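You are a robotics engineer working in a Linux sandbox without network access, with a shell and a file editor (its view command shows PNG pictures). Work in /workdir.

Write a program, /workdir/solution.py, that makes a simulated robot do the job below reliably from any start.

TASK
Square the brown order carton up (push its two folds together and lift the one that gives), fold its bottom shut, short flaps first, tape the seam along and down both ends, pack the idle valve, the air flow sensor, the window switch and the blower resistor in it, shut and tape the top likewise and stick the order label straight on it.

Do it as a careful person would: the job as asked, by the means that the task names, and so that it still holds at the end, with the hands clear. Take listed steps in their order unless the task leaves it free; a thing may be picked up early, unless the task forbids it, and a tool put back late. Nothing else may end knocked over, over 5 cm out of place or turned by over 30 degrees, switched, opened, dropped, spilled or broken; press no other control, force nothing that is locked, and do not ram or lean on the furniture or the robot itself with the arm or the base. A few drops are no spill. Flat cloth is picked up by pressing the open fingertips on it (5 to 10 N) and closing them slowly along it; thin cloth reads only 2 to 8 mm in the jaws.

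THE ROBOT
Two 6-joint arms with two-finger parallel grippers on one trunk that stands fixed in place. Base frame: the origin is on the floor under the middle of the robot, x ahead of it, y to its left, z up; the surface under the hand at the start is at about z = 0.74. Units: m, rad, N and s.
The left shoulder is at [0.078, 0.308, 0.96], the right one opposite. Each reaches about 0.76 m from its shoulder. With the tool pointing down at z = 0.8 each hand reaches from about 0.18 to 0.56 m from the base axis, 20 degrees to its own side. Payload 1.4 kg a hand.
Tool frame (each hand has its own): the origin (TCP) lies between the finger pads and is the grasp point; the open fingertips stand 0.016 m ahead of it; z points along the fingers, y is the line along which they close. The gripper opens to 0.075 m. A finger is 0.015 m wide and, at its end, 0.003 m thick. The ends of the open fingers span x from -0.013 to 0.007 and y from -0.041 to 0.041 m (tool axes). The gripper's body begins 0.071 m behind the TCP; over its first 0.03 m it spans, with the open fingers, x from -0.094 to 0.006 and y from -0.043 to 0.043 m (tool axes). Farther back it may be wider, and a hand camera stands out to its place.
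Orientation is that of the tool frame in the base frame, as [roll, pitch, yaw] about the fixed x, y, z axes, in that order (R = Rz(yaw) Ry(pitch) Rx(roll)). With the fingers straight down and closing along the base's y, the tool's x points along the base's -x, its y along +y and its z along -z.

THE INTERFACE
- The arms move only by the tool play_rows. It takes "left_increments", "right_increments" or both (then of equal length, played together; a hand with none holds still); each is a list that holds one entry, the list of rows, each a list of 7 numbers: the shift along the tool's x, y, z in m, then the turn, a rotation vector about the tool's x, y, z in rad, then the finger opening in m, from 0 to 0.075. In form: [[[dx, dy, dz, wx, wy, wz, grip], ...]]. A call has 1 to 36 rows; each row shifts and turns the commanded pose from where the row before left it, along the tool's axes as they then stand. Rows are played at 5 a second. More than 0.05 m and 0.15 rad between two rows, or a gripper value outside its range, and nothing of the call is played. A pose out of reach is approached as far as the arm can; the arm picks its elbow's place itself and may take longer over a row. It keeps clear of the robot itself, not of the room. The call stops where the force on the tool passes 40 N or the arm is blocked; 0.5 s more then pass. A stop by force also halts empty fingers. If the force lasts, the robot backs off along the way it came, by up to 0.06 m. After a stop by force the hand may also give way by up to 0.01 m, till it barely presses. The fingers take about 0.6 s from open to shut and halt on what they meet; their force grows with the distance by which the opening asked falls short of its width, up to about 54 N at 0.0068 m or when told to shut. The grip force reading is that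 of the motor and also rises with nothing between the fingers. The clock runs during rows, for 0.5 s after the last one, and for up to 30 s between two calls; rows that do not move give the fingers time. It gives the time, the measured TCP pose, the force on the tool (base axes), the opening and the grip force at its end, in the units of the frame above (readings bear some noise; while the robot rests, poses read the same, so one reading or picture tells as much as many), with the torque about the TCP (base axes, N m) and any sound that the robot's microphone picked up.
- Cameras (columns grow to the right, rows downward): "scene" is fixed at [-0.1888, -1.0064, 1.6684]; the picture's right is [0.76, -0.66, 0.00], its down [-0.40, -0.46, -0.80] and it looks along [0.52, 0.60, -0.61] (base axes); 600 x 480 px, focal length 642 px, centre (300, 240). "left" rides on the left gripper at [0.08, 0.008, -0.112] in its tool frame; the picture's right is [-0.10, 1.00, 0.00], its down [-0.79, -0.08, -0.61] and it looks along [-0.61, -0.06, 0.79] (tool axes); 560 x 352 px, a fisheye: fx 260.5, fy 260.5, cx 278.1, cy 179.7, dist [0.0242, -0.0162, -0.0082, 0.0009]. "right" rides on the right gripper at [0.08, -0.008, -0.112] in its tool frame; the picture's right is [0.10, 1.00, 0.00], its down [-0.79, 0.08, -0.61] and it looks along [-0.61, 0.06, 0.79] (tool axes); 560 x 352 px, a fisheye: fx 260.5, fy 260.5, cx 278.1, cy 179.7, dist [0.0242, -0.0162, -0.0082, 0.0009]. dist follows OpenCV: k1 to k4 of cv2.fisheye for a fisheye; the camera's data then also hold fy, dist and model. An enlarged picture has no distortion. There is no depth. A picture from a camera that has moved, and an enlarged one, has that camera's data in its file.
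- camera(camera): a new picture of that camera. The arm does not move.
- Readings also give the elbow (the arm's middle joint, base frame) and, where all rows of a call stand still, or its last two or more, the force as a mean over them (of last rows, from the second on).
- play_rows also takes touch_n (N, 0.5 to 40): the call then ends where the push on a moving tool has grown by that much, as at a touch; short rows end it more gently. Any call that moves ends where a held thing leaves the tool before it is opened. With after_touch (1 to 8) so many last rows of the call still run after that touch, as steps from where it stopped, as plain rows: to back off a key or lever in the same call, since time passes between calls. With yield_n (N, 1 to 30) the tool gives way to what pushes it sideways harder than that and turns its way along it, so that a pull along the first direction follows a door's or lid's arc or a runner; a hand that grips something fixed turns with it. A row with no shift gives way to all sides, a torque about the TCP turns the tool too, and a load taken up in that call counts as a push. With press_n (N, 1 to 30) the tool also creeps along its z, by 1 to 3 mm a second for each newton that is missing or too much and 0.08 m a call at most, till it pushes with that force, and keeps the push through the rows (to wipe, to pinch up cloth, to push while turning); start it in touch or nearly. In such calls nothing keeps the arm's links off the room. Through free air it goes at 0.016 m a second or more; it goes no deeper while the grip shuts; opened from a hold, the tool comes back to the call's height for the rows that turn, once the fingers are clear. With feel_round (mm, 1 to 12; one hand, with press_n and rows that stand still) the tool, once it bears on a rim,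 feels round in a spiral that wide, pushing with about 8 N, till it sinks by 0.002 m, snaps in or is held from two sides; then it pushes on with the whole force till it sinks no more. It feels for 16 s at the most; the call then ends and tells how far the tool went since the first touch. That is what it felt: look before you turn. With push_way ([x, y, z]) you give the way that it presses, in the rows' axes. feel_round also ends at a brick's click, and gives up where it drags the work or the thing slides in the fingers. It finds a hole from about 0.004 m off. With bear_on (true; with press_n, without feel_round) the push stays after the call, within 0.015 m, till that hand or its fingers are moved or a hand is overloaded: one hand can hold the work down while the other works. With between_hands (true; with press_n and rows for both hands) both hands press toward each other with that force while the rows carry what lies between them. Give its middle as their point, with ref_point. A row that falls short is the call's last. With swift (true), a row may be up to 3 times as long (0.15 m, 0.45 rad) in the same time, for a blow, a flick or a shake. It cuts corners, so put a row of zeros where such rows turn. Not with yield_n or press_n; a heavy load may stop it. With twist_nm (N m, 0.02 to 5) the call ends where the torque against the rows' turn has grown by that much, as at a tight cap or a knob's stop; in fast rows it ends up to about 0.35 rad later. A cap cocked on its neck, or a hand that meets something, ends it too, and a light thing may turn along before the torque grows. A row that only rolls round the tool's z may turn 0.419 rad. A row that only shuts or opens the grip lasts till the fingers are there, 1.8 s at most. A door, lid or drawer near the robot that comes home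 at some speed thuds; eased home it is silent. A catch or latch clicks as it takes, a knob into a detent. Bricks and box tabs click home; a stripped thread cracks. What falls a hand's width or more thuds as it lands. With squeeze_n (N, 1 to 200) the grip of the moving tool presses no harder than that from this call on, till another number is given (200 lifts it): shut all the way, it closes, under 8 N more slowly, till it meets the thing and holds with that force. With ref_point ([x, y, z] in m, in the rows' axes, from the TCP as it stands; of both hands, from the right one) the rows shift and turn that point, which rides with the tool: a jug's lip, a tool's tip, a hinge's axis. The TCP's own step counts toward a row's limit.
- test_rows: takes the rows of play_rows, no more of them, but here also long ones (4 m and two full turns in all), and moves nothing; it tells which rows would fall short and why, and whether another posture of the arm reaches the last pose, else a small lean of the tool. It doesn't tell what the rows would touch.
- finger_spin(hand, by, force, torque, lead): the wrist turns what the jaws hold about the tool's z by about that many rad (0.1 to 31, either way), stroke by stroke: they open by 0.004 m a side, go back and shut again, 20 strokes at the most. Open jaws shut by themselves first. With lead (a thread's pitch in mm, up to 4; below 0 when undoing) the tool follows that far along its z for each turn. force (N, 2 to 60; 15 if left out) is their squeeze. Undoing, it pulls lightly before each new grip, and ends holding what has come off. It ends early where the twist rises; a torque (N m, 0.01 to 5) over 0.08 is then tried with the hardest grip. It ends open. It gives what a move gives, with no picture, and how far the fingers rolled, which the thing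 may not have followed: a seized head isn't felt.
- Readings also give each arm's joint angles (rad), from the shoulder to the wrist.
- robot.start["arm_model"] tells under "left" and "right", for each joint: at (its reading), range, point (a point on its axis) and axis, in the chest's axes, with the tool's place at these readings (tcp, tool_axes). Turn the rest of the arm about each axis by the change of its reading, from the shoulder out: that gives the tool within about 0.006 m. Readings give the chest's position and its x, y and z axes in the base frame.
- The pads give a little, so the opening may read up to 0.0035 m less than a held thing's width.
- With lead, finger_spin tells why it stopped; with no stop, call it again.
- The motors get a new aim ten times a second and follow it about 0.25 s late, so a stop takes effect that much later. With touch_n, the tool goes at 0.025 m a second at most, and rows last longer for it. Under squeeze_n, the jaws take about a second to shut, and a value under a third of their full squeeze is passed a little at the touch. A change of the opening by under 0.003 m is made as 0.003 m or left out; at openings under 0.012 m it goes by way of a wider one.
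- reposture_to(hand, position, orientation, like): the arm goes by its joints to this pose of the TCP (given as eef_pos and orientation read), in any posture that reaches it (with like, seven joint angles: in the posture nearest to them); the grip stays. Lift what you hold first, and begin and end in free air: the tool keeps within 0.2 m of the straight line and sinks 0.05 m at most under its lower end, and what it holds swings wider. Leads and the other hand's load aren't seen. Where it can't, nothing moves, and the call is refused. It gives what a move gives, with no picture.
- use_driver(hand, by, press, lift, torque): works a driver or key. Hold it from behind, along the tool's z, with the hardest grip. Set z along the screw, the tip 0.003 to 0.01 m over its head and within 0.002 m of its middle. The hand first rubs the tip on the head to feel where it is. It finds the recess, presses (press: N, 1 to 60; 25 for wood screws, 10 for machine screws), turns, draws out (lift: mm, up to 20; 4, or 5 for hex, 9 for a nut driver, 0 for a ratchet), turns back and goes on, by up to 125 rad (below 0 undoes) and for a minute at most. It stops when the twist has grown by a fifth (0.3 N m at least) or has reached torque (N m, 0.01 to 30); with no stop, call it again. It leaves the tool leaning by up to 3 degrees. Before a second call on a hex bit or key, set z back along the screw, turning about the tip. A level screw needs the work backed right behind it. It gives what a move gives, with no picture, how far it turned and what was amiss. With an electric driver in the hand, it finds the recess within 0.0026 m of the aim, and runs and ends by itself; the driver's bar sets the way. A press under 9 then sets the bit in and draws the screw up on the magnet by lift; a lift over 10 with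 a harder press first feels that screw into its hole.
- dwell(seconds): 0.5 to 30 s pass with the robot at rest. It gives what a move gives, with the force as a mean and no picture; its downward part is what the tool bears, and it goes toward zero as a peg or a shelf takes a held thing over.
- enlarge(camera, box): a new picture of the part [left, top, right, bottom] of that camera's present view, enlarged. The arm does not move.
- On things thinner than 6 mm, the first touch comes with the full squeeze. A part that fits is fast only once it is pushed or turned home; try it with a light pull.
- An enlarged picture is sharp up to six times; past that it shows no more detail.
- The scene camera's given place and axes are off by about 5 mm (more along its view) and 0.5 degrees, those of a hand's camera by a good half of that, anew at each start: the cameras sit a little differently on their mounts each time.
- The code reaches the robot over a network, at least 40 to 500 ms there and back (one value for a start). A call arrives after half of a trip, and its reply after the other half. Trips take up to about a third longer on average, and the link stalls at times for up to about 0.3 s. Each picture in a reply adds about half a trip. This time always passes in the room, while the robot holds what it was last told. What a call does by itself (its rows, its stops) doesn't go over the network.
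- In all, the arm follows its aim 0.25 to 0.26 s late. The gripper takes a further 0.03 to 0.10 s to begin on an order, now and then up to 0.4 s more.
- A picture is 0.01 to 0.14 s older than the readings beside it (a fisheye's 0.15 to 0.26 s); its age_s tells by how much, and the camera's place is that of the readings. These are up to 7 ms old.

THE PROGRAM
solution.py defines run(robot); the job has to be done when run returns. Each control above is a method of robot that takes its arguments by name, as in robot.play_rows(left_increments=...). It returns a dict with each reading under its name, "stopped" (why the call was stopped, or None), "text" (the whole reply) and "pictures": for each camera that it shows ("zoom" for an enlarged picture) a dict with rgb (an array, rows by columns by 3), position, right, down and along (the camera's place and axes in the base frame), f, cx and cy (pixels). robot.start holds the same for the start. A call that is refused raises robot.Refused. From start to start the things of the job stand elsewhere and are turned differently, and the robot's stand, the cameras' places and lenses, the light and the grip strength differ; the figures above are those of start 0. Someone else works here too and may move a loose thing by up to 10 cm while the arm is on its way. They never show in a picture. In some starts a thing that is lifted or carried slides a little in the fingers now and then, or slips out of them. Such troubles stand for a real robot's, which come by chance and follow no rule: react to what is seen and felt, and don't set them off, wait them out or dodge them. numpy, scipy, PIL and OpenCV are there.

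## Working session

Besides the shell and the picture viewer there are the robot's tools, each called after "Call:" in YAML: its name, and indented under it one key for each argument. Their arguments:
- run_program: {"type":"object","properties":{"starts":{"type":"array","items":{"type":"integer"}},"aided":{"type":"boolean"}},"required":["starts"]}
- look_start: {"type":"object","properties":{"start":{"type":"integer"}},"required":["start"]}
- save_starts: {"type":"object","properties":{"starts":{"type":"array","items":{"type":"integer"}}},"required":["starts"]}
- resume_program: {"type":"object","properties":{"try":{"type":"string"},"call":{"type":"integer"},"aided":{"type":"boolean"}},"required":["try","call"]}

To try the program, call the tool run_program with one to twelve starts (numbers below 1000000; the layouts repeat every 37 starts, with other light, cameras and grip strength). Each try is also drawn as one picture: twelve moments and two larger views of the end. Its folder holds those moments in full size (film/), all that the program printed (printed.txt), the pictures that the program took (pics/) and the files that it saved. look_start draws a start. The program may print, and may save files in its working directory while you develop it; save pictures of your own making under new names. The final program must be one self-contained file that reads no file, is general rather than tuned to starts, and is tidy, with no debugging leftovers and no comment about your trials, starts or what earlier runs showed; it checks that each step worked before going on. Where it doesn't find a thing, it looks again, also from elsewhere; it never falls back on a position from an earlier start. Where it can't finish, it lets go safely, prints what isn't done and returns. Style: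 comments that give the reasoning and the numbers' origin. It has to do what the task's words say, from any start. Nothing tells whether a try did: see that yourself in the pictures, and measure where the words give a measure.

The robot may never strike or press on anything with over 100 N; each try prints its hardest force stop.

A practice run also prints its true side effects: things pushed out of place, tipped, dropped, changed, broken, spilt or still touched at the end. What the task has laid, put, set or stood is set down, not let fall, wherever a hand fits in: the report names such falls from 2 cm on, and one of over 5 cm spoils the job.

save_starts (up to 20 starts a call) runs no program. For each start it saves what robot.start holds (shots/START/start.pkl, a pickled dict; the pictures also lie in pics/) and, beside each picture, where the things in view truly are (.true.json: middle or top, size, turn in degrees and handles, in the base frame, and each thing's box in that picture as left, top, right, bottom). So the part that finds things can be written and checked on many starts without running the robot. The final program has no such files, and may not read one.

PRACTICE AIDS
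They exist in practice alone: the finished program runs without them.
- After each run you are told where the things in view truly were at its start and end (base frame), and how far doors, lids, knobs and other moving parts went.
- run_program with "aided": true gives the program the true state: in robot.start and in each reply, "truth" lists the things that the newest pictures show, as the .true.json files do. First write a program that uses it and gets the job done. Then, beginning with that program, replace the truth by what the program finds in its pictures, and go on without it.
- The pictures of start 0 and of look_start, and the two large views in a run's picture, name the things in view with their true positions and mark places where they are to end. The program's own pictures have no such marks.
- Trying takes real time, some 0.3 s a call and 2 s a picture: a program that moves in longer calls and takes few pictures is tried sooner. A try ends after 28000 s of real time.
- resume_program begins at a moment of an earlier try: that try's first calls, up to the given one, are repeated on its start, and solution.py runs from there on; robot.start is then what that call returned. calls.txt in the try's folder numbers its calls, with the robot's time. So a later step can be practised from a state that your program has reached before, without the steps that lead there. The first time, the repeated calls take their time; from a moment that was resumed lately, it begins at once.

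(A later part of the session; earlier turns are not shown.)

View /workdir/runs/059_start1/film.png

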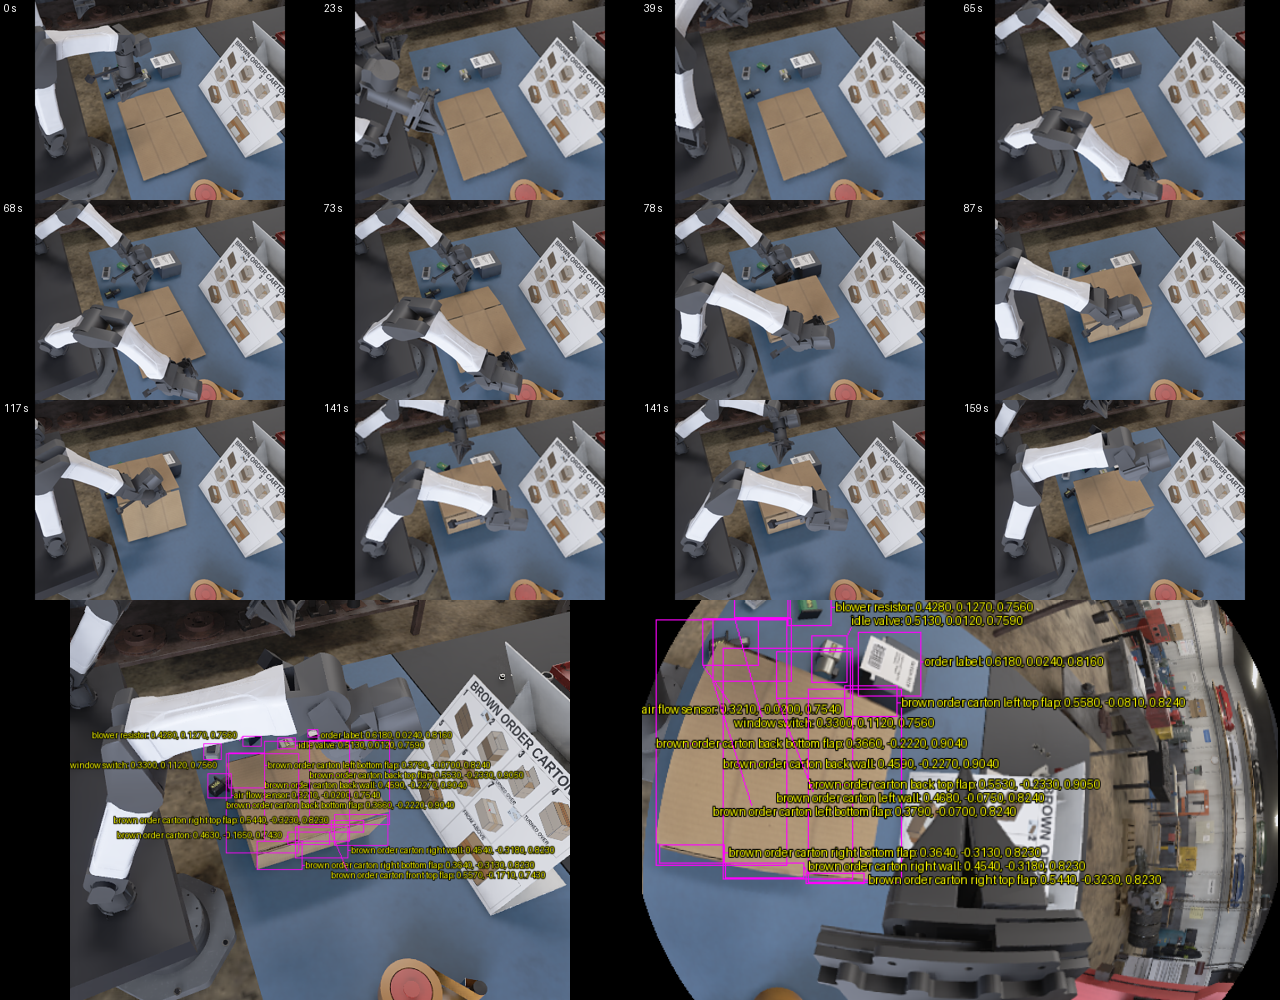

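```bash
cd /workdir && cat dev/m_kin.py dev/m_arm.py dev/m_body.py
```

```text
import numpy as np
import cv2
from scipy.optimize import least_squares, minimize
from scipy.sparse.csgraph import dijkstra
from scipy.spatial.distance import cdist
from scipy.spatial.transform import Rotation

LEFT, RIGHT = SIDES = ("left", "right")
X, Y, Z = np.eye(3)


class Failed(Exception):
    """A step did not work and could not be put right."""


# ------------------------------------------------------------------ geometry

def length(v):
    return np.linalg.norm(v, axis=-1)


def unit(v):
    v = np.asarray(v, float)
    return v / (length(v)[..., None] + 1e-12)


def dot(a, b):
    return (np.asarray(a) * b).sum(-1)


def cross(a, b):
    a, b = np.asarray(a), np.asarray(b)
    return a[..., [1, 2, 0]] * b[..., [2, 0, 1]] - a[..., [2, 0, 1]] * b[..., [1, 2, 0]]


def turn_by(vector):
    return cv2.Rodrigues(np.asarray(vector, float))[0]


def turn_of(R):
    return Rotation.from_matrix(R).as_rotvec()


def rot(axis, degrees):
    return turn_by(unit(axis) * np.radians(degrees))


def pose(p=(0, 0, 0), R=np.eye(3)):
    T = np.zeros(np.broadcast_shapes(np.shape(p)[:-1], np.shape(R)[:-2]) + (4, 4))
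    T[..., :3, :3], T[..., :3, 3], T[..., 3, 3] = R, p, 1
    return T


def standing(x, y, yaw, z):
    return pose((x, y, z), rot(Z, yaw))


def inv(T):
    return pose(-T[:3, :3].T @ T[:3, 3], T[:3, :3].T)


def at(T, points):
    return np.asarray(points, float) @ T[:3, :3].T + T[:3, 3]


def frame_zx(z, x):
    z = unit(z)
    x = unit(x - z * dot(z, x)[..., None])
    return np.stack([x, cross(z, x), z + 0 * x], -1)


def frame_zy(z, y):
    return frame_zx(z, cross(y, z))


def between(A, B, t):
    turn = turn_of(A[:3, :3].T @ B[:3, :3])
    return pose(A[:3, 3] * (1 - t) + B[:3, 3] * t, A[:3, :3] @ turn_by(turn * t))


def apart(A, B):
    """Distance and angle between two poses."""
    cosine = (np.trace(A[:3, :3].T @ B[:3, :3]) - 1) / 2
    return np.linalg.norm(A[:3, 3] - B[:3, 3]), np.arccos(np.clip(cosine, -1, 1))


def heading(v):
    return np.degrees(np.arctan2(v[1], v[0]))


def wrap(degrees, period=360):
    return (degrees + period / 2) % period - period / 2


# ------------------------------------------------------------------ kinematics
# Lengths and ranges are those of robot.start["arm_model"]: a turntable, three
# pitch joints in one upright plane, then the wrist's yaw and roll.

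FOOT = {LEFT: np.array([0.06, 0.3, 0.96]), RIGHT: np.array([0.06, -0.3, 0.96])}
SHOULDER, UPPER, FORE, WRIST = 0.02, 0.264, 0.2523, 0.074
FORE_BEND = np.arctan2(0.06, 0.245)
WRIST_IN_TOOL = np.array([-0.044, 0, -0.1663])
LOW = np.array([-2.58, -1.536, 0.035, -1.536, -1.536, -2.059])
HIGH = np.array([2.58, 2.059, 3.054, 1.536, 1.536, 2.059])
SWEEP = np.array([0.45, 0.45, 0.4, 0.26, 0.22, 0.2])      # about how far the hand moves for a radian of each joint
TIP = np.array([0, 0, 0.016])
OPEN = 0.075


def arm_plane(q1):
    """Unit vectors along and across the upright plane that the arm works in."""
    zero = np.zeros_like(q1)
    return np.stack([np.cos(q1), np.sin(q1), zero], -1), np.stack([-np.sin(q1), np.cos(q1), zero], -1)


def inverse(side, T):
    """Joint angles for one tool pose or many, and the room left to the nearest limit (rad; 0.1 m of reach is 1)."""
    x, z = T[..., :3, 0], T[..., :3, 2]
    wrist = T[..., :3, :3] @ WRIST_IN_TOOL + T[..., :3, 3] - FOOT[side]
    q1 = np.arctan2(wrist[..., 1], wrist[..., 0])
    out, across = arm_plane(q1)
    pitch = np.arctan2(dot(z, out), z[..., 2]) % (2 * np.pi)
    q5 = np.arcsin(np.clip(dot(z, across), -1, 1))
    x0 = np.cos(pitch)[..., None] * out - np.sin(pitch)[..., None] * Z
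    q6 = np.arctan2(dot(cross(x0, x), z), dot(x0, x))
    r = dot(wrist, out) - WRIST * np.sin(pitch) - SHOULDER
    h = wrist[..., 2] - WRIST * np.cos(pitch)
    span = np.hypot(r, h)
    bend = np.arccos(np.clip((span ** 2 - UPPER ** 2 - FORE ** 2) / (2 * UPPER * FORE), -1, 1))
    q2 = np.arctan2(r, h) - np.arctan2(FORE * np.sin(bend), UPPER + FORE * np.cos(bend))
    q3 = bend + FORE_BEND
    q = np.stack([q1, q2, q3, pitch - q2 - q3, q5, q6], -1)
    return q, np.minimum(np.minimum(q - LOW, HIGH - q).min(-1), 10 * (UPPER + FORE - span))


def skeleton(side, q):
    """Tool pose, and a point and the axis of each joint, for one set of joint angles or many."""
    q = np.asarray(q, float)
    out, across = arm_plane(q[..., 0])
    q2, q3, q4, q5, q6 = (q[..., k, None] for k in range(1, 6))

    def lean(angle):
        return np.sin(angle) * out + np.cos(angle) * Z

    pitch = q2 + q3 + q4
    shoulder = FOOT[side] + SHOULDER * out
    elbow = shoulder + UPPER * lean(q2)
    cuff = elbow + FORE * lean(q2 + q3 - FORE_BEND)
    wrist = cuff + WRIST * lean(pitch)
    z = np.cos(q5) * lean(pitch) + np.sin(q5) * across
    x0 = lean(pitch + np.pi / 2)
    x = np.cos(q6) * x0 + np.sin(q6) * cross(z, x0)
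    R = np.stack([x, cross(z, x), z], -1)
    points = np.stack([FOOT[side] + 0 * out, shoulder, elbow, cuff, wrist, wrist], -2)
    axes = np.stack([Z + 0 * out, across, across, across, -x0, z], -2)
    return pose(wrist - R @ WRIST_IN_TOOL, R), points, axes


def forward(side, q):
    return skeleton(side, q)[0]


def lever(side, q, point):
    """How a point of the tool moves with each joint (6 x 3)."""
    T, points, axes = skeleton(side, q)
    return cross(axes, at(T, point) - points)


def held_at(point, R, in_tool=TIP):
    """The tool pose that puts a point of the tool, by default the fingertips, there."""
    return pose(np.asarray(point, float) - R @ in_tool, R)

# ------------------------------------------------------------------ moving the soft arms
# Each joint is a spring with dry friction. Both figures come from the lag of the
# joint readings behind the command, set against the force and torque readings.

STIFFNESS = np.array([76, 76, 76, 9.6, 9.4, 10])
# Beyond the motors, unseen by the readings, a joint has some play and sags for each metre of the
# hand's lever. These two come from matching the hand cameras' pictures over many postures.
PLAY = np.radians([0.16, 0.03, 0, 0, 0.09, 0.09])
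SAG, HAND_BALANCE = np.radians([0, 1.0, 1.2, 3.2, 6.0, 0]), np.array([-0.04, 0, -0.13])


def friction_lag(q):
    return np.radians([0.38, max(0.3, 1.0 + 0.9 * np.sin(q[1])), 1.05, 0.9, 0.8, 0.67])


class Arm:
    """Where one arm is meant to be, and the command that gets it there."""

    def __init__(self, side, readings):
        self.side, self.readings = side, readings
        self.offset = np.zeros(6)             # how far each joint truly lies from its reading
        self.mount = pose()                   # and the camera from its given place
        self.sliding = np.zeros(6)            # the way each joint last went, -1 to 1
        self.q, self.sent = self.joints, self.reading
        self.trim = np.zeros(6)               # what the spring model leaves unexplained
        self.push, self.push_at = np.zeros(3), TIP
        self.weight, self.weight_at = 0.0, TIP
        self.grip = float(np.clip(self.gap, 0, OPEN))
        self.load = np.zeros((0, 4))          # balls (x, y, z, radius) round what it holds

    @property
    def reading(self):
        turn = Rotation.from_euler("xyz", self.readings[self.side + "_orientation"])
        return pose(self.readings[self.side + "_eef_pos"], turn.as_matrix())

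    def unread(self, q):
        return self.offset - PLAY * self.sliding - SAG * lever(self.side, q, HAND_BALANCE)[:, 2]

    @property
    def joints(self):
        q = inverse(self.side, self.reading)[0]
        return q + self.unread(q)

    @property
    def tool(self):
        return forward(self.side, self.joints)

    @property
    def tip(self):
        return at(self.tool, TIP)

    @property
    def aim(self):
        return forward(self.side, self.q)

    @property
    def gap(self):
        return self.readings[self.side + "_finger_gap"]

    @property
    def force(self):
        return np.array(self.readings[self.side + "_ft_force"])

    def command(self, q, push):
        """The pose to send so that friction, load and push leave the joints at q."""
        self.sliding = np.clip(self.sliding + (q - self.q) / np.radians(0.25), -1, 1)
        self.q, self.push = q, push
        torque = lever(self.side, q, self.push_at) @ push + lever(self.side, q, self.weight_at) @ (self.weight * Z)
        ahead = q - self.unread(q) + friction_lag(q) * self.sliding + self.trim + torque / STIFFNESS
        return forward(self.side, np.clip(ahead, LOW + [0, 0, 0.3, 0.005, 0.005, 0.005], HIGH - 0.005))


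class Arms:
    """Plays joint paths and straight lines on one arm or both."""

    def __init__(self, robot):
        self.robot = robot
        self.readings = dict(robot.start)
        self.arm = {side: Arm(side, self.readings) for side in SIDES}

    def call(self, control, **arguments):
        reply = getattr(self.robot, control)(**arguments)
        self.readings.update(reply)
        return reply

    def play(self, paths, push=None, grip=None, **options):
        """paths: joint angles by side, one per row. push: the force to exert at the end, or one per row.
        grip: the opening, or the first and last one. Gives the reason if it was stopped."""
        count = max(len(path) for path in paths.values())
        targets, openings = {}, {}
        for side, path in paths.items():
            arm = self.arm[side]
            openings[side] = np.linspace(*np.broadcast_to((grip or {}).get(side, arm.grip), 2), count + 1)[1:]
            arm.grip = float(openings[side][-1])
            forces = np.asarray((push or {}).get(side, arm.push), float)
            if forces.ndim == 1:
                forces = np.linspace(arm.push, forces, count + 1)[1:]
            path = list(path) + [path[-1]] * (count - len(path))
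            targets[side] = [arm.command(q, force) for q, force in zip(path, forces)]
        rows = {side: [] for side in paths}
        for k in range(count):
            # A row may span 0.05 m and 0.15 rad at most.
            steps = [np.divide(apart(self.arm[side].sent, targets[side][k]), (0.048, 0.145)) for side in paths]
            pieces = int(1 + np.max(steps))
            for side in paths:
                arm = self.arm[side]
                begin = arm.sent
                for piece in range(1, pieces + 1):
                    T = between(begin, targets[side][k], piece / pieces)
                    step, arm.sent = inv(arm.sent) @ T, T
                    rows[side].append([float(v) for v in (*step[:3, 3], *turn_of(step[:3, :3]), openings[side][k])])
        for first in range(0, max(map(len, rows.values())), 36):
            part = {side + "_increments": [rows[side][first:first + 36]] for side in paths}
            reply = self.call("play_rows", **part, **options)
            stop = reply["stopped"] or ("out of reach" if "out of reach" in reply["text"] else None)
            if stop:
                # After a stop the robot takes its present pose as the command.
                for side in paths:
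                    arm = self.arm[side]
                    arm.q, arm.sent, arm.sliding, arm.push = arm.joints, arm.reading, np.zeros(6), np.zeros(3)
                return stop
        return None

    def line(self, ways, pace=0.025, rest=0, **options):
        """Straight lines through the poses given by side, at pace metres a row."""
        ways = {side: way if isinstance(way, list) else [way] for side, way in ways.items()}
        paths = {side: [] for side in ways}
        now = {side: self.arm[side].aim for side in ways}
        for k in range(max(map(len, ways.values()))):
            goal = {side: way[min(k, len(way) - 1)] for side, way in ways.items()}
            count = int(1 + np.max([np.divide(apart(now[side], goal[side]), (pace, 4 * pace)) for side in ways]))
            for side in ways:
                for i in range(1, count + 1):
                    q, room = inverse(side, between(now[side], goal[side], i / count))
                    if room < -0.1:
                        raise Failed("the %s arm cannot reach" % side)
                    paths[side].append(np.clip(q, LOW, HIGH))
            now = goal
        return self.play({side: path + path[-1:] * rest for side, path in paths.items()}, **options)

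    def stay(self, sides, rows=2, **options):
        return self.play({side: [self.arm[side].q] * rows for side in sides}, **options)

    def set_grip(self, side, opening, rows=4, **options):
        return self.stay([side], rows, grip={side: opening}, **options)

    def settle(self, *sides, within=0.0015):
        """In free air: trim the command until the joints read what they should."""
        for _ in range(3):
            off = [side for side in sides if np.linalg.norm(
                at(self.arm[side].tool, self.arm[side].push_at) - at(self.arm[side].aim, self.arm[side].push_at)) > within]
            if not off:
                return
            for side in off:
                arm = self.arm[side]
                short = arm.q - arm.joints
                wrong = np.abs(short) > np.radians(0.12)
                onward = wrong & (short * arm.sliding > 0.8 * np.abs(short))
                arm.trim = np.clip(arm.trim + short * np.where(onward, 1.0, 0.5 * wrong), -0.06, 0.06)
                arm.sliding = np.where(wrong, np.sign(short), arm.sliding)
            self.stay(off)

    def wait(self, seconds):
        self.call("dwell", seconds=seconds)

# ------------------------------------------------------------------ what may collide
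# The arm and hand are a set of balls, everything else is boxes.

# One finger: x, distance outward from its pad, z and radius. It is a triangular
# plate, straight along its +x edge and thickening towards the palm.
FINGER = np.array([[0.000, 0.000, 0.010, 0.006], [-0.008, 0.001, -0.006, 0.009], [-0.003, 0.006, -0.026, 0.010],
                   [-0.031, 0.006, -0.026, 0.011], [-0.008, 0.012, -0.053, 0.016], [-0.045, 0.012, -0.053, 0.018],
                   [-0.078, 0.010, -0.063, 0.016]])
# Palm, motor, camera stalk, camera and the ends of the fingers' rails: x, y, z and radius.
PALM = np.array([[-0.044, 0, -0.092, 0.049], [-0.044, 0, -0.135, 0.036], [0.010, 0, -0.138, 0.014],
                 [0.048, 0, -0.132, 0.014], [0.088, 0, -0.125, 0.028]]
                + [[x, y, -0.08, 0.012] for x in (-0.012, -0.076) for y in (-0.037, 0.037)])
# The four long edges of the shut fingers: where each begins at the tip, and the way it runs.
RIDGE_START = np.array([[x, y, 0.016] for x in (0.007, -0.008) for y in (0.003, -0.003)])
RIDGE_WAY = np.array([[x, y, -1] for x in (0, -1) for y in (0.36, -0.36)])


def hand_balls(opening):
    fingers = [(FINGER + [0, opening / 2, 0, 0]) * [1, sign, 1, 1] for sign in (1, -1)]
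    return np.vstack([np.stack(fingers, 1).reshape(-1, 4), PALM])


def body_balls(side, q, opening, load=np.zeros((0, 4))):
    """Centres (... x n x 3) and radii of the balls of hand, load and arm; the two fingertips come first."""
    T, points, axes = skeleton(side, q)
    riding = np.vstack([hand_balls(opening), load])
    shoulder, elbow, cuff, wrist = (points[..., k, :] for k in range(1, 5))
    # The forearm is cranked: it leaves the elbow 0.06 m off the joint.
    chord = unit(cuff - elbow)
    crank = cuff - 0.245 * (np.cos(FORE_BEND) * chord + np.sin(FORE_BEND) * cross(axes[..., 1, :], chord))
    links = [(wrist, 0.04), (wrist + 0.062 * axes[..., 4, :], 0.044), (cuff, 0.048), (elbow, 0.06)]
    links += [(cuff + t * (crank - cuff), 0.042) for t in (0.2, 0.4, 0.6, 0.8, 1.0)]
    links += [(shoulder + t * (elbow - shoulder), 0.048) for t in (0.0, 0.25, 0.5, 0.75)]
    centres = np.concatenate([riding[:, :3] @ np.swapaxes(T[..., :3, :3], -1, -2) + T[..., None, :3, 3],
                              np.stack([centre for centre, _ in links], -2)], -2)
    return centres, np.concatenate([riding[:, 3], [radius for _, radius in links]])


class Box:
    """A box, given by a frame and its lowest and highest corner in that frame."""

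    SIGNS = np.array([[x, y, z] for x in (-1, 1) for y in (-1, 1) for z in (-1, 1)])

    def __init__(self, frame, low, high):
        self.frame = frame @ pose((np.asarray(low) + high) / 2)
        self.half = (np.asarray(high) - low) / 2

    def distance(self, points):
        """Below 0 inside."""
        beyond = np.abs((points - self.frame[:3, 3]) @ self.frame[:3, :3]) - self.half
        return length(np.maximum(beyond, 0)) + np.minimum(beyond.max(-1), 0)

    def corners(self):
        return at(self.frame, self.SIGNS * self.half)


# The beam that carries both arms, and the mast behind them, as the scene camera shows them.
TRUNK = [Box(pose(), (-0.1, -0.44, 0.77), (0.17, 0.44, 0.85)), Box(pose(), (-0.1, -0.07, 0), (0.04, 0.07, 1.7))]
```

```bash
cd /workdir && cat dev/m_plan.py dev/m_carton.py dev/m_things.py dev/m_erect.py
```

```text
# ------------------------------------------------------------------ choosing poses and ways

def grid(*values):
    return np.stack(np.meshgrid(*values, indexing="ij"), -1).reshape(-1, len(values)).astype(float)


def attitudes(side, point, leans=range(-30, 81, 10), swings=range(-45, 46, 15), rolls=range(-105, 106, 15)):
    """Tool orientations near a point: leaning away from the shoulder, swung to the side and rolled (degrees)."""
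    lean, swing, roll = grid(leans, swings, rolls).T
    q = np.stack([heading(point - FOOT[side]) + 0 * lean, 0 * lean, 0 * lean, 180 - lean, swing, roll], -1)
    return forward(side, np.radians(q))[:, :3, :3]


def rise(R, normal):
    """By how many degrees the shut fingers rise from a face that their tips touch."""
    return np.degrees(np.arcsin((unit(RIDGE_WAY) @ np.swapaxes(R, -1, -2) @ normal).min(-1)))


def poking(point, R, normal):
    """Tool poses that put the foremost corner of the shut fingertips on a point of a face."""
    corners = RIDGE_START @ np.swapaxes(R, 1, 2)
    return pose(point - corners[np.arange(len(R)), (corners @ normal).argmin(1)], R)


def other(side):
    return LEFT if side == RIGHT else RIGHT


class Planner(Arms):
    """Arms that know what stands round them."""

    def __init__(self, robot):
        super().__init__(robot)
        self.table = 0.74
        self.solids = {"trunk": TRUNK}

    def boxes(self, *without):
        return [box for name, boxes in self.solids.items() if name not in without for box in boxes]

    def gaps(self, side, q, boxes, opening=None, alone=False):
        """The centre of each ball of the arm and how clear it is of the table, the boxes and the other arm."""
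        arm, mate = self.arm[side], self.arm[other(side)]
        centres, radii = body_balls(side, q, arm.grip if opening is None else opening, arm.load)
        free = centres[..., 2] - self.table
        for box in boxes:
            free = np.minimum(free, box.distance(centres))
        # The hand and its load may also meet their own upper arm, whose balls come last.
        riding = len(FINGER) * 2 + len(PALM) + len(arm.load)
        own = length(centres[..., :riding, None, :] - centres[..., None, -4:, :]) - radii[-4:]
        free[..., :riding] = np.minimum(free[..., :riding], own.min(-1))
        if not alone:
            balls, sizes = body_balls(mate.side, mate.q, mate.grip, mate.load)
            free = np.minimum(free, (cdist(centres.reshape(-1, 3), balls) - sizes).min(-1).reshape(free.shape))
        return centres, free - radii

    def strain(self, side, poses, boxes, touching=2, **how):
        """Joint angles, and a cost that passes 1 as a joint nears its limit or a ball, but the first few, a box."""
        q, room = inverse(side, poses)
        cost = (np.maximum(0.2 - room, 0) / 0.12) ** 2 + 100 * (room < 0)
        near = room > -0.1
        free = self.gaps(side, q[near], boxes, **how)[1][:, touching:]
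        cost[near] += ((np.maximum(0.025 - free, 0) / 0.018) ** 3).max(-1)
        return q, cost

    def choose(self, side, steps, boxes=None, liking=None, **how):
        """One pose from each step's options, so that the whole way is easy, clear and smooth. Gives its worst cost too."""
        total = before = None
        trail = []
        for k, options in enumerate(steps):
            q, cost = self.strain(side, options, boxes[k] if boxes else self.boxes(), **how)
            cost = cost + (liking[k] if liking else 0)
            keep = np.argsort(cost)[:400]
            q, cost = q[keep], cost[keep]
            onward = np.zeros((len(q), 1)) if k == 0 else total + 3 * cdist(q, before, "sqeuclidean")
            trail.append((options[keep], cost, onward.argmin(1)))
            total, before = cost + onward.min(1), q
        way, worst, index = [], 0, total.argmin()
        for options, cost, came_from in trail[::-1]:
            way, worst, index = [options[index]] + way, max(worst, cost[index]), came_from[index]
        return way, worst

    def easiest(self, side, options, moves, boxes, liking=0, **how):
        """The option that is best at its worst when it is carried through these moves, and that cost."""
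        costs = np.zeros(len(options))
        for k, move in enumerate(moves):
            hopeful = np.argsort(costs + liking)[:600 if k else None]
            costs[np.setdiff1d(np.arange(len(costs)), hopeful)] = np.inf
            costs[hopeful] = np.maximum(costs[hopeful], self.strain(side, move @ options[hopeful], boxes, **how)[1])
        return options[(costs + liking).argmin()], (costs + liking).min()

    def route(self, side, goal, opening):
        """A clear joint path: the shortest way through a cloud of postures, checked link by link."""
        arm, boxes = self.arm[side], self.boxes()
        ends = np.array([arm.q, goal])
        opening = max(opening, arm.grip)
        end_centres, end_free = self.gaps(side, ends, boxes, opening)

        def link(a, b, step):
            return np.linspace(a, b, 2 + int(np.abs((b - a) * SWEEP).max() / step))

        def clear(a, b, margin):
            # The ends may lie close to something, so the margin opens like a funnel from them.
            centres, free = self.gaps(side, link(a, b, 0.008), boxes, opening)
            funnel = (end_free[:, None] + 0.2 * length(centres - end_centres[:, None])).min(0)
            return (free > np.minimum(margin, funnel - 0.004)).all()

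        random = np.random.default_rng(0)
        tools = forward(side, ends)[random.integers(2, size=150)]
        away = random.uniform((-0.1, -0.1, 0), (0.06, 0.1, 0.25), (150, 3)) - 0.05 * tools[:, :3, 2]
        backed, room = inverse(side, pose(away * random.uniform(0.2, 1, (150, 1))) @ tools)
        loose = ends[0] + random.uniform(size=(150, 1)) * (goal - ends[0]) + random.normal(0, 0.35, (150, 6))
        cloud = np.vstack([backed[room > 0.03], np.clip(loose, LOW + 0.1, HIGH - 0.1)])
        for margin in (0.03, 0.015, 0.005):
            nodes = np.array([*ends, *(q for q in cloud if clear(q, q, margin))]) if not clear(*ends, margin) else ends
            lengths = cdist(nodes * SWEEP, nodes * SWEEP) + 0.02
            for _ in range(300):
                before = dijkstra(lengths, indices=0, return_predecessors=True)[1]
                if before[1] < 0:
                    break
                chain = [1]
                while chain[0]:
                    chain.insert(0, before[chain[0]])
                links = list(zip(chain, chain[1:]))
                blocked = [pair for pair in links if not clear(*nodes[list(pair)], margin)]
                if not blocked:
                    return [q for pair in links for q in [*link(*nodes[list(pair)], 0.03)[1:], nodes[pair[1]]]]
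                for pair in blocked:
                    lengths[pair] = 0
        raise Failed("the %s arm finds no clear way" % side)

    def go(self, side, T, opening=None):
        """Through free air to a pose."""
        opening = self.arm[side].grip if opening is None else opening
        goal, room = inverse(side, T)
        if room < -0.05:
            raise Failed("the %s arm cannot reach" % side)
        for _ in range(3):
            path = self.route(side, np.clip(goal, LOW, HIGH), opening)
            if not self.play({side: path}, push={side: np.zeros(3)}, grip={side: opening}):
                return
        raise Failed("the %s arm is blocked on its way" % side)

    def go_both(self, poses):
        """With shut jaws. The arm whose goal is the clearer of the other arm goes first."""
        room = {side: self.gaps(side, inverse(side, T)[0], [], 0)[1][6:].min() for side, T in poses.items()}
        first = max(room, key=room.get)
        if room[first] < 0.02:
            self.make_room(first)
        for side in (first, other(first)):
            self.go(side, poses[side], 0)

    def park(self, side):
        """Drawn in and turned outward, high above the table."""
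        T = forward(side, np.radians([-5 if side == LEFT else -35, -15, 85, 75, 0, 0]))
        if apart(T, self.arm[side].aim)[0] > 0.01:
            self.go(side, T)

    def make_room(self, side):
        self.park(other(side))

# ------------------------------------------------------------------ the carton
# Sizes between the creases, as measured on the carton; its weight in N as read while it hangs in the jaws.

LONG, SHORT, WALL, FLAP, CARD, CARTON_WEIGHT = 0.24, 0.17, 0.101, 0.085, 0.004, 1.1
NEAR, FAR = ENDS = ("near", "far")
INWARD = {NEAR: 0, RIGHT: 90, FAR: 180, LEFT: 270}


class Carton:
    """The opened carton. Its frame lies amid the creases of the end in work, x along the seam, z out of that end.
    Its height runs from there to the other end, with that end's flaps while they are open."""

    def __init__(self, frame, height, shear=0.0, folded=None):
        self.frame, self.height, self.shear = frame, height, shear
        self.folded = dict(folded or dict.fromkeys(INWARD, 0.0))

    @property
    def middle(self):
        return at(self.frame, -WALL / 2 * Z)

    def moved(self, x=0.0, y=0.0, yaw=0.0, shear=0.0):
        move = standing(x, y, yaw, 0)
        return Carton(pose(self.middle) @ move @ pose(-self.middle) @ self.frame, self.height, self.shear + shear, self.folded)

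    def crease(self, edge):
        """A frame on a flap's crease, x inward. The short flaps are creased one thickness lower."""
        R, shear = rot(Z, INWARD[edge]), rot(Z, self.shear)
        if edge in ENDS:
            return self.frame @ pose(R @ (-LONG / 2, 0, -CARD), shear @ R)
        return self.frame @ pose(shear @ R @ (-SHORT / 2, 0, 0), R)

    def flap(self, edge, angle=None):
        """That frame turned with the flap, which runs along its z."""
        return self.crease(edge) @ pose(R=rot(Y, self.folded[edge] if angle is None else angle))

    def boxes(self, **angles):
        boxes = []
        for edge in INWARD:
            crease, half = self.crease(edge), np.array([CARD, SHORT if edge in ENDS else LONG, 0]) / 2
            depth = self.height - 2 * CARD * (edge in ENDS)
            flap = crease @ pose(R=rot(Y, angles.get(edge, self.folded[edge])))
            boxes += [Box(crease, -half - depth * Z, half), Box(flap, -half, half + FLAP * Z)]
        return boxes

# ------------------------------------------------------------------ the other things
# Sizes as measured on them. The tape gun's frame lies amid it as it lies on its side:
# x towards the nose, z up. It rolls towards its -y.

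GUN_HALF, GUN_WEIGHT, GUN_BALANCE = 0.029, 4.2, np.array([0.01, 0, 0])
ROLLER, ROLLER_RADIUS = np.array([0.141, -0.05, 0.003]), 0.0125
ROLL, ROLL_RADIUS, HANDLE_Y = np.array([0.036, 0.0085, 0]), 0.054, -0.0175
GUN_BALLS = np.array([[*(ROLLER + z * Z), ROLLER_RADIUS] for z in (0.013, -0.013)] + [[0.1, -0.025, 0, 0.025], [*ROLL, 0.058]]
                     + [[x, HANDLE_Y, 0, 0.018] for x in (-0.04, -0.075, -0.11, -0.14)])
GUN_SHAPE = [np.array([ROLL + ROLL_RADIUS * rot(Z, angle) @ X + z * Z for angle in range(0, 360, 20) for z in (-0.027, 0.027)]),
             Box(pose(), (-0.1535, HANDLE_Y - 0.011, -0.018), (-0.023, HANDLE_Y + 0.011, 0.014)).corners()]
LABEL, FEEDER_HEIGHT = np.array([0.114, 0.076, 0]), 0.075
PART = np.array([0.074, 0.044, 0.031])        # the four parts are within 0.006 of this


def gun_boxes(gun):
    return [Box(gun, (-0.02, -0.05, -GUN_HALF), (0.092, 0.063, GUN_HALF)), Box(gun, (0.09, -0.063, -GUN_HALF), (0.154, -0.01, GUN_HALF)),
            Box(gun, (-0.154, -0.03, -0.018), (-0.02, -0.005, 0.016))]


def feeder_boxes(label):
    """The label's x runs from its free end into the feeder."""
    return [Box(label, (-0.033, -0.06, -FEEDER_HEIGHT), (0.085, 0.06, 0))]


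def sheet_boxes(foot):
    """The instruction sheet, leaning back along x from the middle of its foot, and the stand behind it."""
    return [Box(foot @ pose(R=rot(Y, 30)), (0, -0.215, 0), (0.06, 0.215, 0.315)), Box(foot, (0.08, -0.215, 0), (0.26, 0.215, 0.12))]


def flat_boxes(flat):
    """The flat carton's layers. Its frame lies on the table under the lower long wall, x towards the fold that gives."""
    half, gap = WALL / 2 + FLAP, CARD / 2
    return [Box(flat, (gap - LONG / 2, -half, 0), (LONG / 2, half, CARD)),
            Box(flat @ pose(-LONG / 2 * X, rot(Y, -2)), (gap, CARD - half, 0.003), (SHORT + gap, half - CARD, 0.007)),
            Box(flat, (SHORT - LONG / 2 + gap, -half, 0.005), (SHORT + LONG / 2 - gap, half, 0.013))]

# ------------------------------------------------------------------ squaring the carton and turning it over

# The hinges of the lower and of the raised fold, in the flat carton's frame. It gapes by 2 degrees, which gives a push
# only 3.5 mm of leverage, and each millimetre that a fingertip bears beside a hinge takes half a millimetre of that away.
FOLDS = np.array([[-LONG / 2, 0, 0.003], [LONG / 2 + SHORT, 0, 0.0105]])


def prodding(flat, fold, higher=0.0):
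    """Tool poses with one finger on the table and a corner of the other on a fold, and how unlike the best one each is."""
    inward = -np.sign(fold[0])
    tilt, aside, twist, turned = grid(range(20, 51, 5), range(-55, 56, 5), range(-40, 41, 10), (1, -1)).T
    pointing = inward * np.tan(np.radians(tilt))[:, None] * X + np.tan(np.radians(aside))[:, None] * Y - Z
    R = frame_zy(pointing, turned[:, None] * arm_plane(np.radians(twist))[0])
    corners = RIDGE_START @ np.swapaxes(R, 1, 2)
    corners = np.take_along_axis(corners, np.argsort(-inward * corners[..., :1], 1), 1)
    behind = np.concatenate([corners[:, 1:] - corners[:, :1], RIDGE_WAY @ np.swapaxes(R, 1, 2)], 1)
    sharp = np.degrees(np.arctan2(-inward * behind[..., 0], np.abs(behind[..., 2]))).min(1)
    parting = inward * turned[:, None] * R[:, :, 1]
    opening = (fold[2] + higher + np.minimum(behind[:, :3, 2].min(1), 0)) / np.maximum(parting[:, 2], 0.01)
    liking = (np.maximum(12 - sharp, 0) / 12) ** 2 + (aside / 100) ** 2 + (twist / 80) ** 2 + (np.minimum(opening, 0) / 0.002) ** 2
    good = (liking < 1.5) & (parting[:, 2] > 0.25)
    tips = corners[:, 0] + parting * opening[:, None] / 2
    return (flat @ pose(fold + higher * Z - tips, R))[good], liking[good]


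def fold_arc(flat, angle, radius=SHORT):
    """How the fold that gives has moved when the carton has opened by that angle."""
    return pose(flat[:3, :3] @ (rot(Y, -angle) @ (radius * X) - SHORT * X))


class Erecting(Finding):

    def plan_opening(self, flat, higher=0.0):
        """The hand that lifts, its pose on the raised fold, the other's pose on the lower fold, and the cost."""
        along = flat[:3, 0]
        lifter, boxes = RIGHT if along[1] < 0.3 else LEFT, self.boxes("carton")
        options, liking = prodding(flat, FOLDS[0])
        stop, first = self.easiest(other(lifter), options, [pose(-0.008 * along), pose(0.03 * Z - 0.01 * along)], boxes, liking,
                                   touching=4, opening=0, alone=True)
        options, liking = prodding(flat, FOLDS[1], higher)
        lift, second = self.easiest(lifter, options, [fold_arc(flat, angle) for angle in (90, 45, 136)] + [pose(0.01 * along)], boxes, liking,
                                    touching=4, opening=0.015, alone=True)
        return lifter, lift, stop, max(first, second)

    def open_carton(self, higher=0.0):
        """One fingertip stands behind the lower fold. The other pushes the raised fold towards it and lifts it.
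        Tells whether the fold gave."""
        along = self.flat[:3, 0]
        flat = pose(-0.005 * along) @ self.flat            # where it will lie once it is pushed up to the first fingertip
        lifter, lift, stop, cost = self.plan_opening(flat, higher)
        stopper = other(lifter)
        note(self, lifter, [lift], [cost]); note(self, stopper, [stop], [cost])

        def push(angle, force):
            """Gives how much farther apart the fingertips stay than the folds would be."""
            inward = flat[:3, :3] @ rot(Y, -0.45 * angle) @ -X
            self.line({lifter: fold_arc(flat, angle) @ lift, stopper: stop}, pace=0.004 if angle < 20 else 0.01, rest=3 * (angle < 10),
                      push={lifter: force * inward, stopper: 0.65 * force * along - 0.2 * force * Z})
            trace(self, stopper, angle, 1); trace(self, lifter, angle)
            lifting, stopping = (self.arm[side].tip - at(self.arm[side].aim, TIP) for side in (lifter, stopper))
            return (lifting - stopping) @ along

        self.go_both({lifter: pose(0.014 * along + 0.03 * Z) @ lift, stopper: pose(0.03 * Z) @ stop})
        self.set_grip(lifter, 2 * (at(lift, RIDGE_START)[:, 2].min() - self.table) / abs(lift[2, 1]), 1)
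        self.settle(*SIDES)
        self.line({stopper: stop, lifter: pose(0.014 * along) @ lift}, pace=0.006, push=dict.fromkeys(SIDES, -Z))
        self.line({lifter: lift}, pace=0.004)
        print('gap', self.arm[lifter].grip, self.arm[lifter].gap); trace(self, lifter, 'in', 1)
        # The fold gives from about 10 N on. The arms bend by some 6 mm; more, and a fingertip has slipped off.
        gave = push(0, 7) > -0.016
        if gave:
            for angle, force in ((0, 11), (6, 13), (7, 20), (16, 15)):
                push(angle, force)
            # If the carton has risen flat instead, its folds are now 0.024 farther apart.
            gave = -0.02 < push(40, 7) < 0.003
        if not gave:
            self.line({lifter: pose(0.004 * Z) @ lift, stopper: stop}, pace=0.008, push={lifter: -3 * along, stopper: -Z})
            self.line({lifter: [pose(0.012 * along + z * Z) @ lift for z in (0.004, 0.04)], stopper: [stop, pose(0.04 * Z) @ stop]},
                      pace=0.008, push=dict.fromkeys(SIDES, 0 * Z))
            return False
        for angle in (60, 80):
            push(angle, 6)
        self.lean_over(lifter, lift, flat, 136, 25)
        return True

    def lean_over(self, side, groove, flat, until, seconds):
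        """The corners spring back by some 45 degrees, so the carton is held leaning that far past square.
        The fingertip bears down on it, or it would slide away instead."""
        def on_top(angle):
            return pose(0.003 * Z - 0.01 * flat[:3, 0]) @ fold_arc(flat, angle) @ groove

        self.line({side: on_top(85)}, pace=0.004, push={side: -9 * Z})
        self.line({other(side): pose(0.03 * Z - 0.01 * flat[:3, 0]) @ self.arm[other(side)].aim}, pace=0.01, push={other(side): 0 * Z})
        self.solids["carton"] = [Box(flat, (-0.12, -0.14, 0), (0.15, 0.14, 0.18))]
        self.make_room(side)
        trace(self, side, 85)
        self.line({side: [on_top(angle) for angle in np.linspace(95, until, 5)]}, pace=0.01, push={side: -3 * Z})
        self.wait(seconds)
        trace(self, side, until)
        self.line({side: [on_top(angle) for angle in np.linspace(until, 105, 4)] + [pose(0.035 * Z) @ on_top(95)]}, pace=0.012, push={side: 0 * Z})
        self.expect(Carton(flat @ pose((0, -WALL / 2, (SHORT + CARD) / 2), rot(X, 90)), WALL + FLAP))

    def plan_turn(self, carton, pivot, goal):
        """Where the fingertips go on the short walls, the moves that they make together, and the cost."""
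        start, end, axis = at(carton.frame, pivot), at(goal, pivot), carton.frame[:3, 0]
        reach = max(length(cross(corners - start, axis)).max() for corners in corners_of(carton.boxes()))
        turn = rot(Z, heading(goal[:3, 0]) - heading(axis))
        moves = [pose(), *(pose(point, turn) @ pose(-start) for point in ((*end[:2], self.table + reach + 0.015), end))]
        tips, costs = {}, []
        for side in SIDES:
            outward = axis * np.sign(axis[1]) * np.sign(FOOT[side][1])
            spot = start + (LONG + CARD) / 2 * outward
            R = attitudes(side, spot, range(-30, 81, 10), range(-70, 71, 10))
            R = R[rise(R, outward) > 8]
            # The carton swings round, so the hand keeps behind the whole plane of its wall.
            balls = hand_balls(0)[6:]
            R = R[(((balls[:, :3] - TIP) @ np.swapaxes(R, 1, 2)) @ outward - balls[:, 3]).min(1) > 0.008]
            off = pose(0.025 * outward)
            tips[side], cost = self.easiest(side, poking(spot, R, outward), moves + [off, moves[-1] @ off], self.boxes("carton"),
                                            (np.minimum(rise(R, outward) - 25, 0) / 25) ** 2, opening=0, alone=True)
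            costs.append(cost)
        return tips, moves, max(costs)

    def turn_over(self, pivot, goal):
        """Two fingertips take the carton by its short walls, off its balance, and lift: it swings round a quarter turn."""
        carton = self.carton
        tips, moves, cost = self.plan_turn(carton, pivot, goal)
        outward = {side: unit(at(tips[side], TIP) - at(carton.frame, pivot)) @ carton.frame[:3, 0] * carton.frame[:3, 0] for side in SIDES}
        note(self, LEFT, [tips[LEFT]], [cost])
        self.go_both({side: pose(0.025 * outward[side]) @ tips[side] for side in SIDES})
        self.settle(*SIDES)
        self.line(tips, pace=0.005)
        self.stay(SIDES, 4, push={side: -5 * outward[side] for side in SIDES})
        for arm in self.arm.values():
            arm.weight, arm.weight_at = CARTON_WEIGHT / 2, TIP
        outward = {side: moves[1][:3, :3] @ outward[side] for side in SIDES}
        self.line({side: moves[1] @ tips[side] for side in SIDES}, pace=0.008, rest=5, push={side: -5 * outward[side] for side in SIDES})
        trace(self, LEFT, 'up'); trace(self, RIGHT, 'up')
        self.line({side: moves[2] @ tips[side] for side in SIDES}, pace=0.006)
        for arm in self.arm.values():
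            arm.weight = 0
        self.stay(SIDES, 4, push=dict.fromkeys(SIDES, 0 * Z))
        self.line({side: pose(0.025 * outward[side]) @ moves[2] @ tips[side] for side in SIDES}, pace=0.012)
        self.expect(Carton(goal, carton.height, carton.shear, carton.folded))
```

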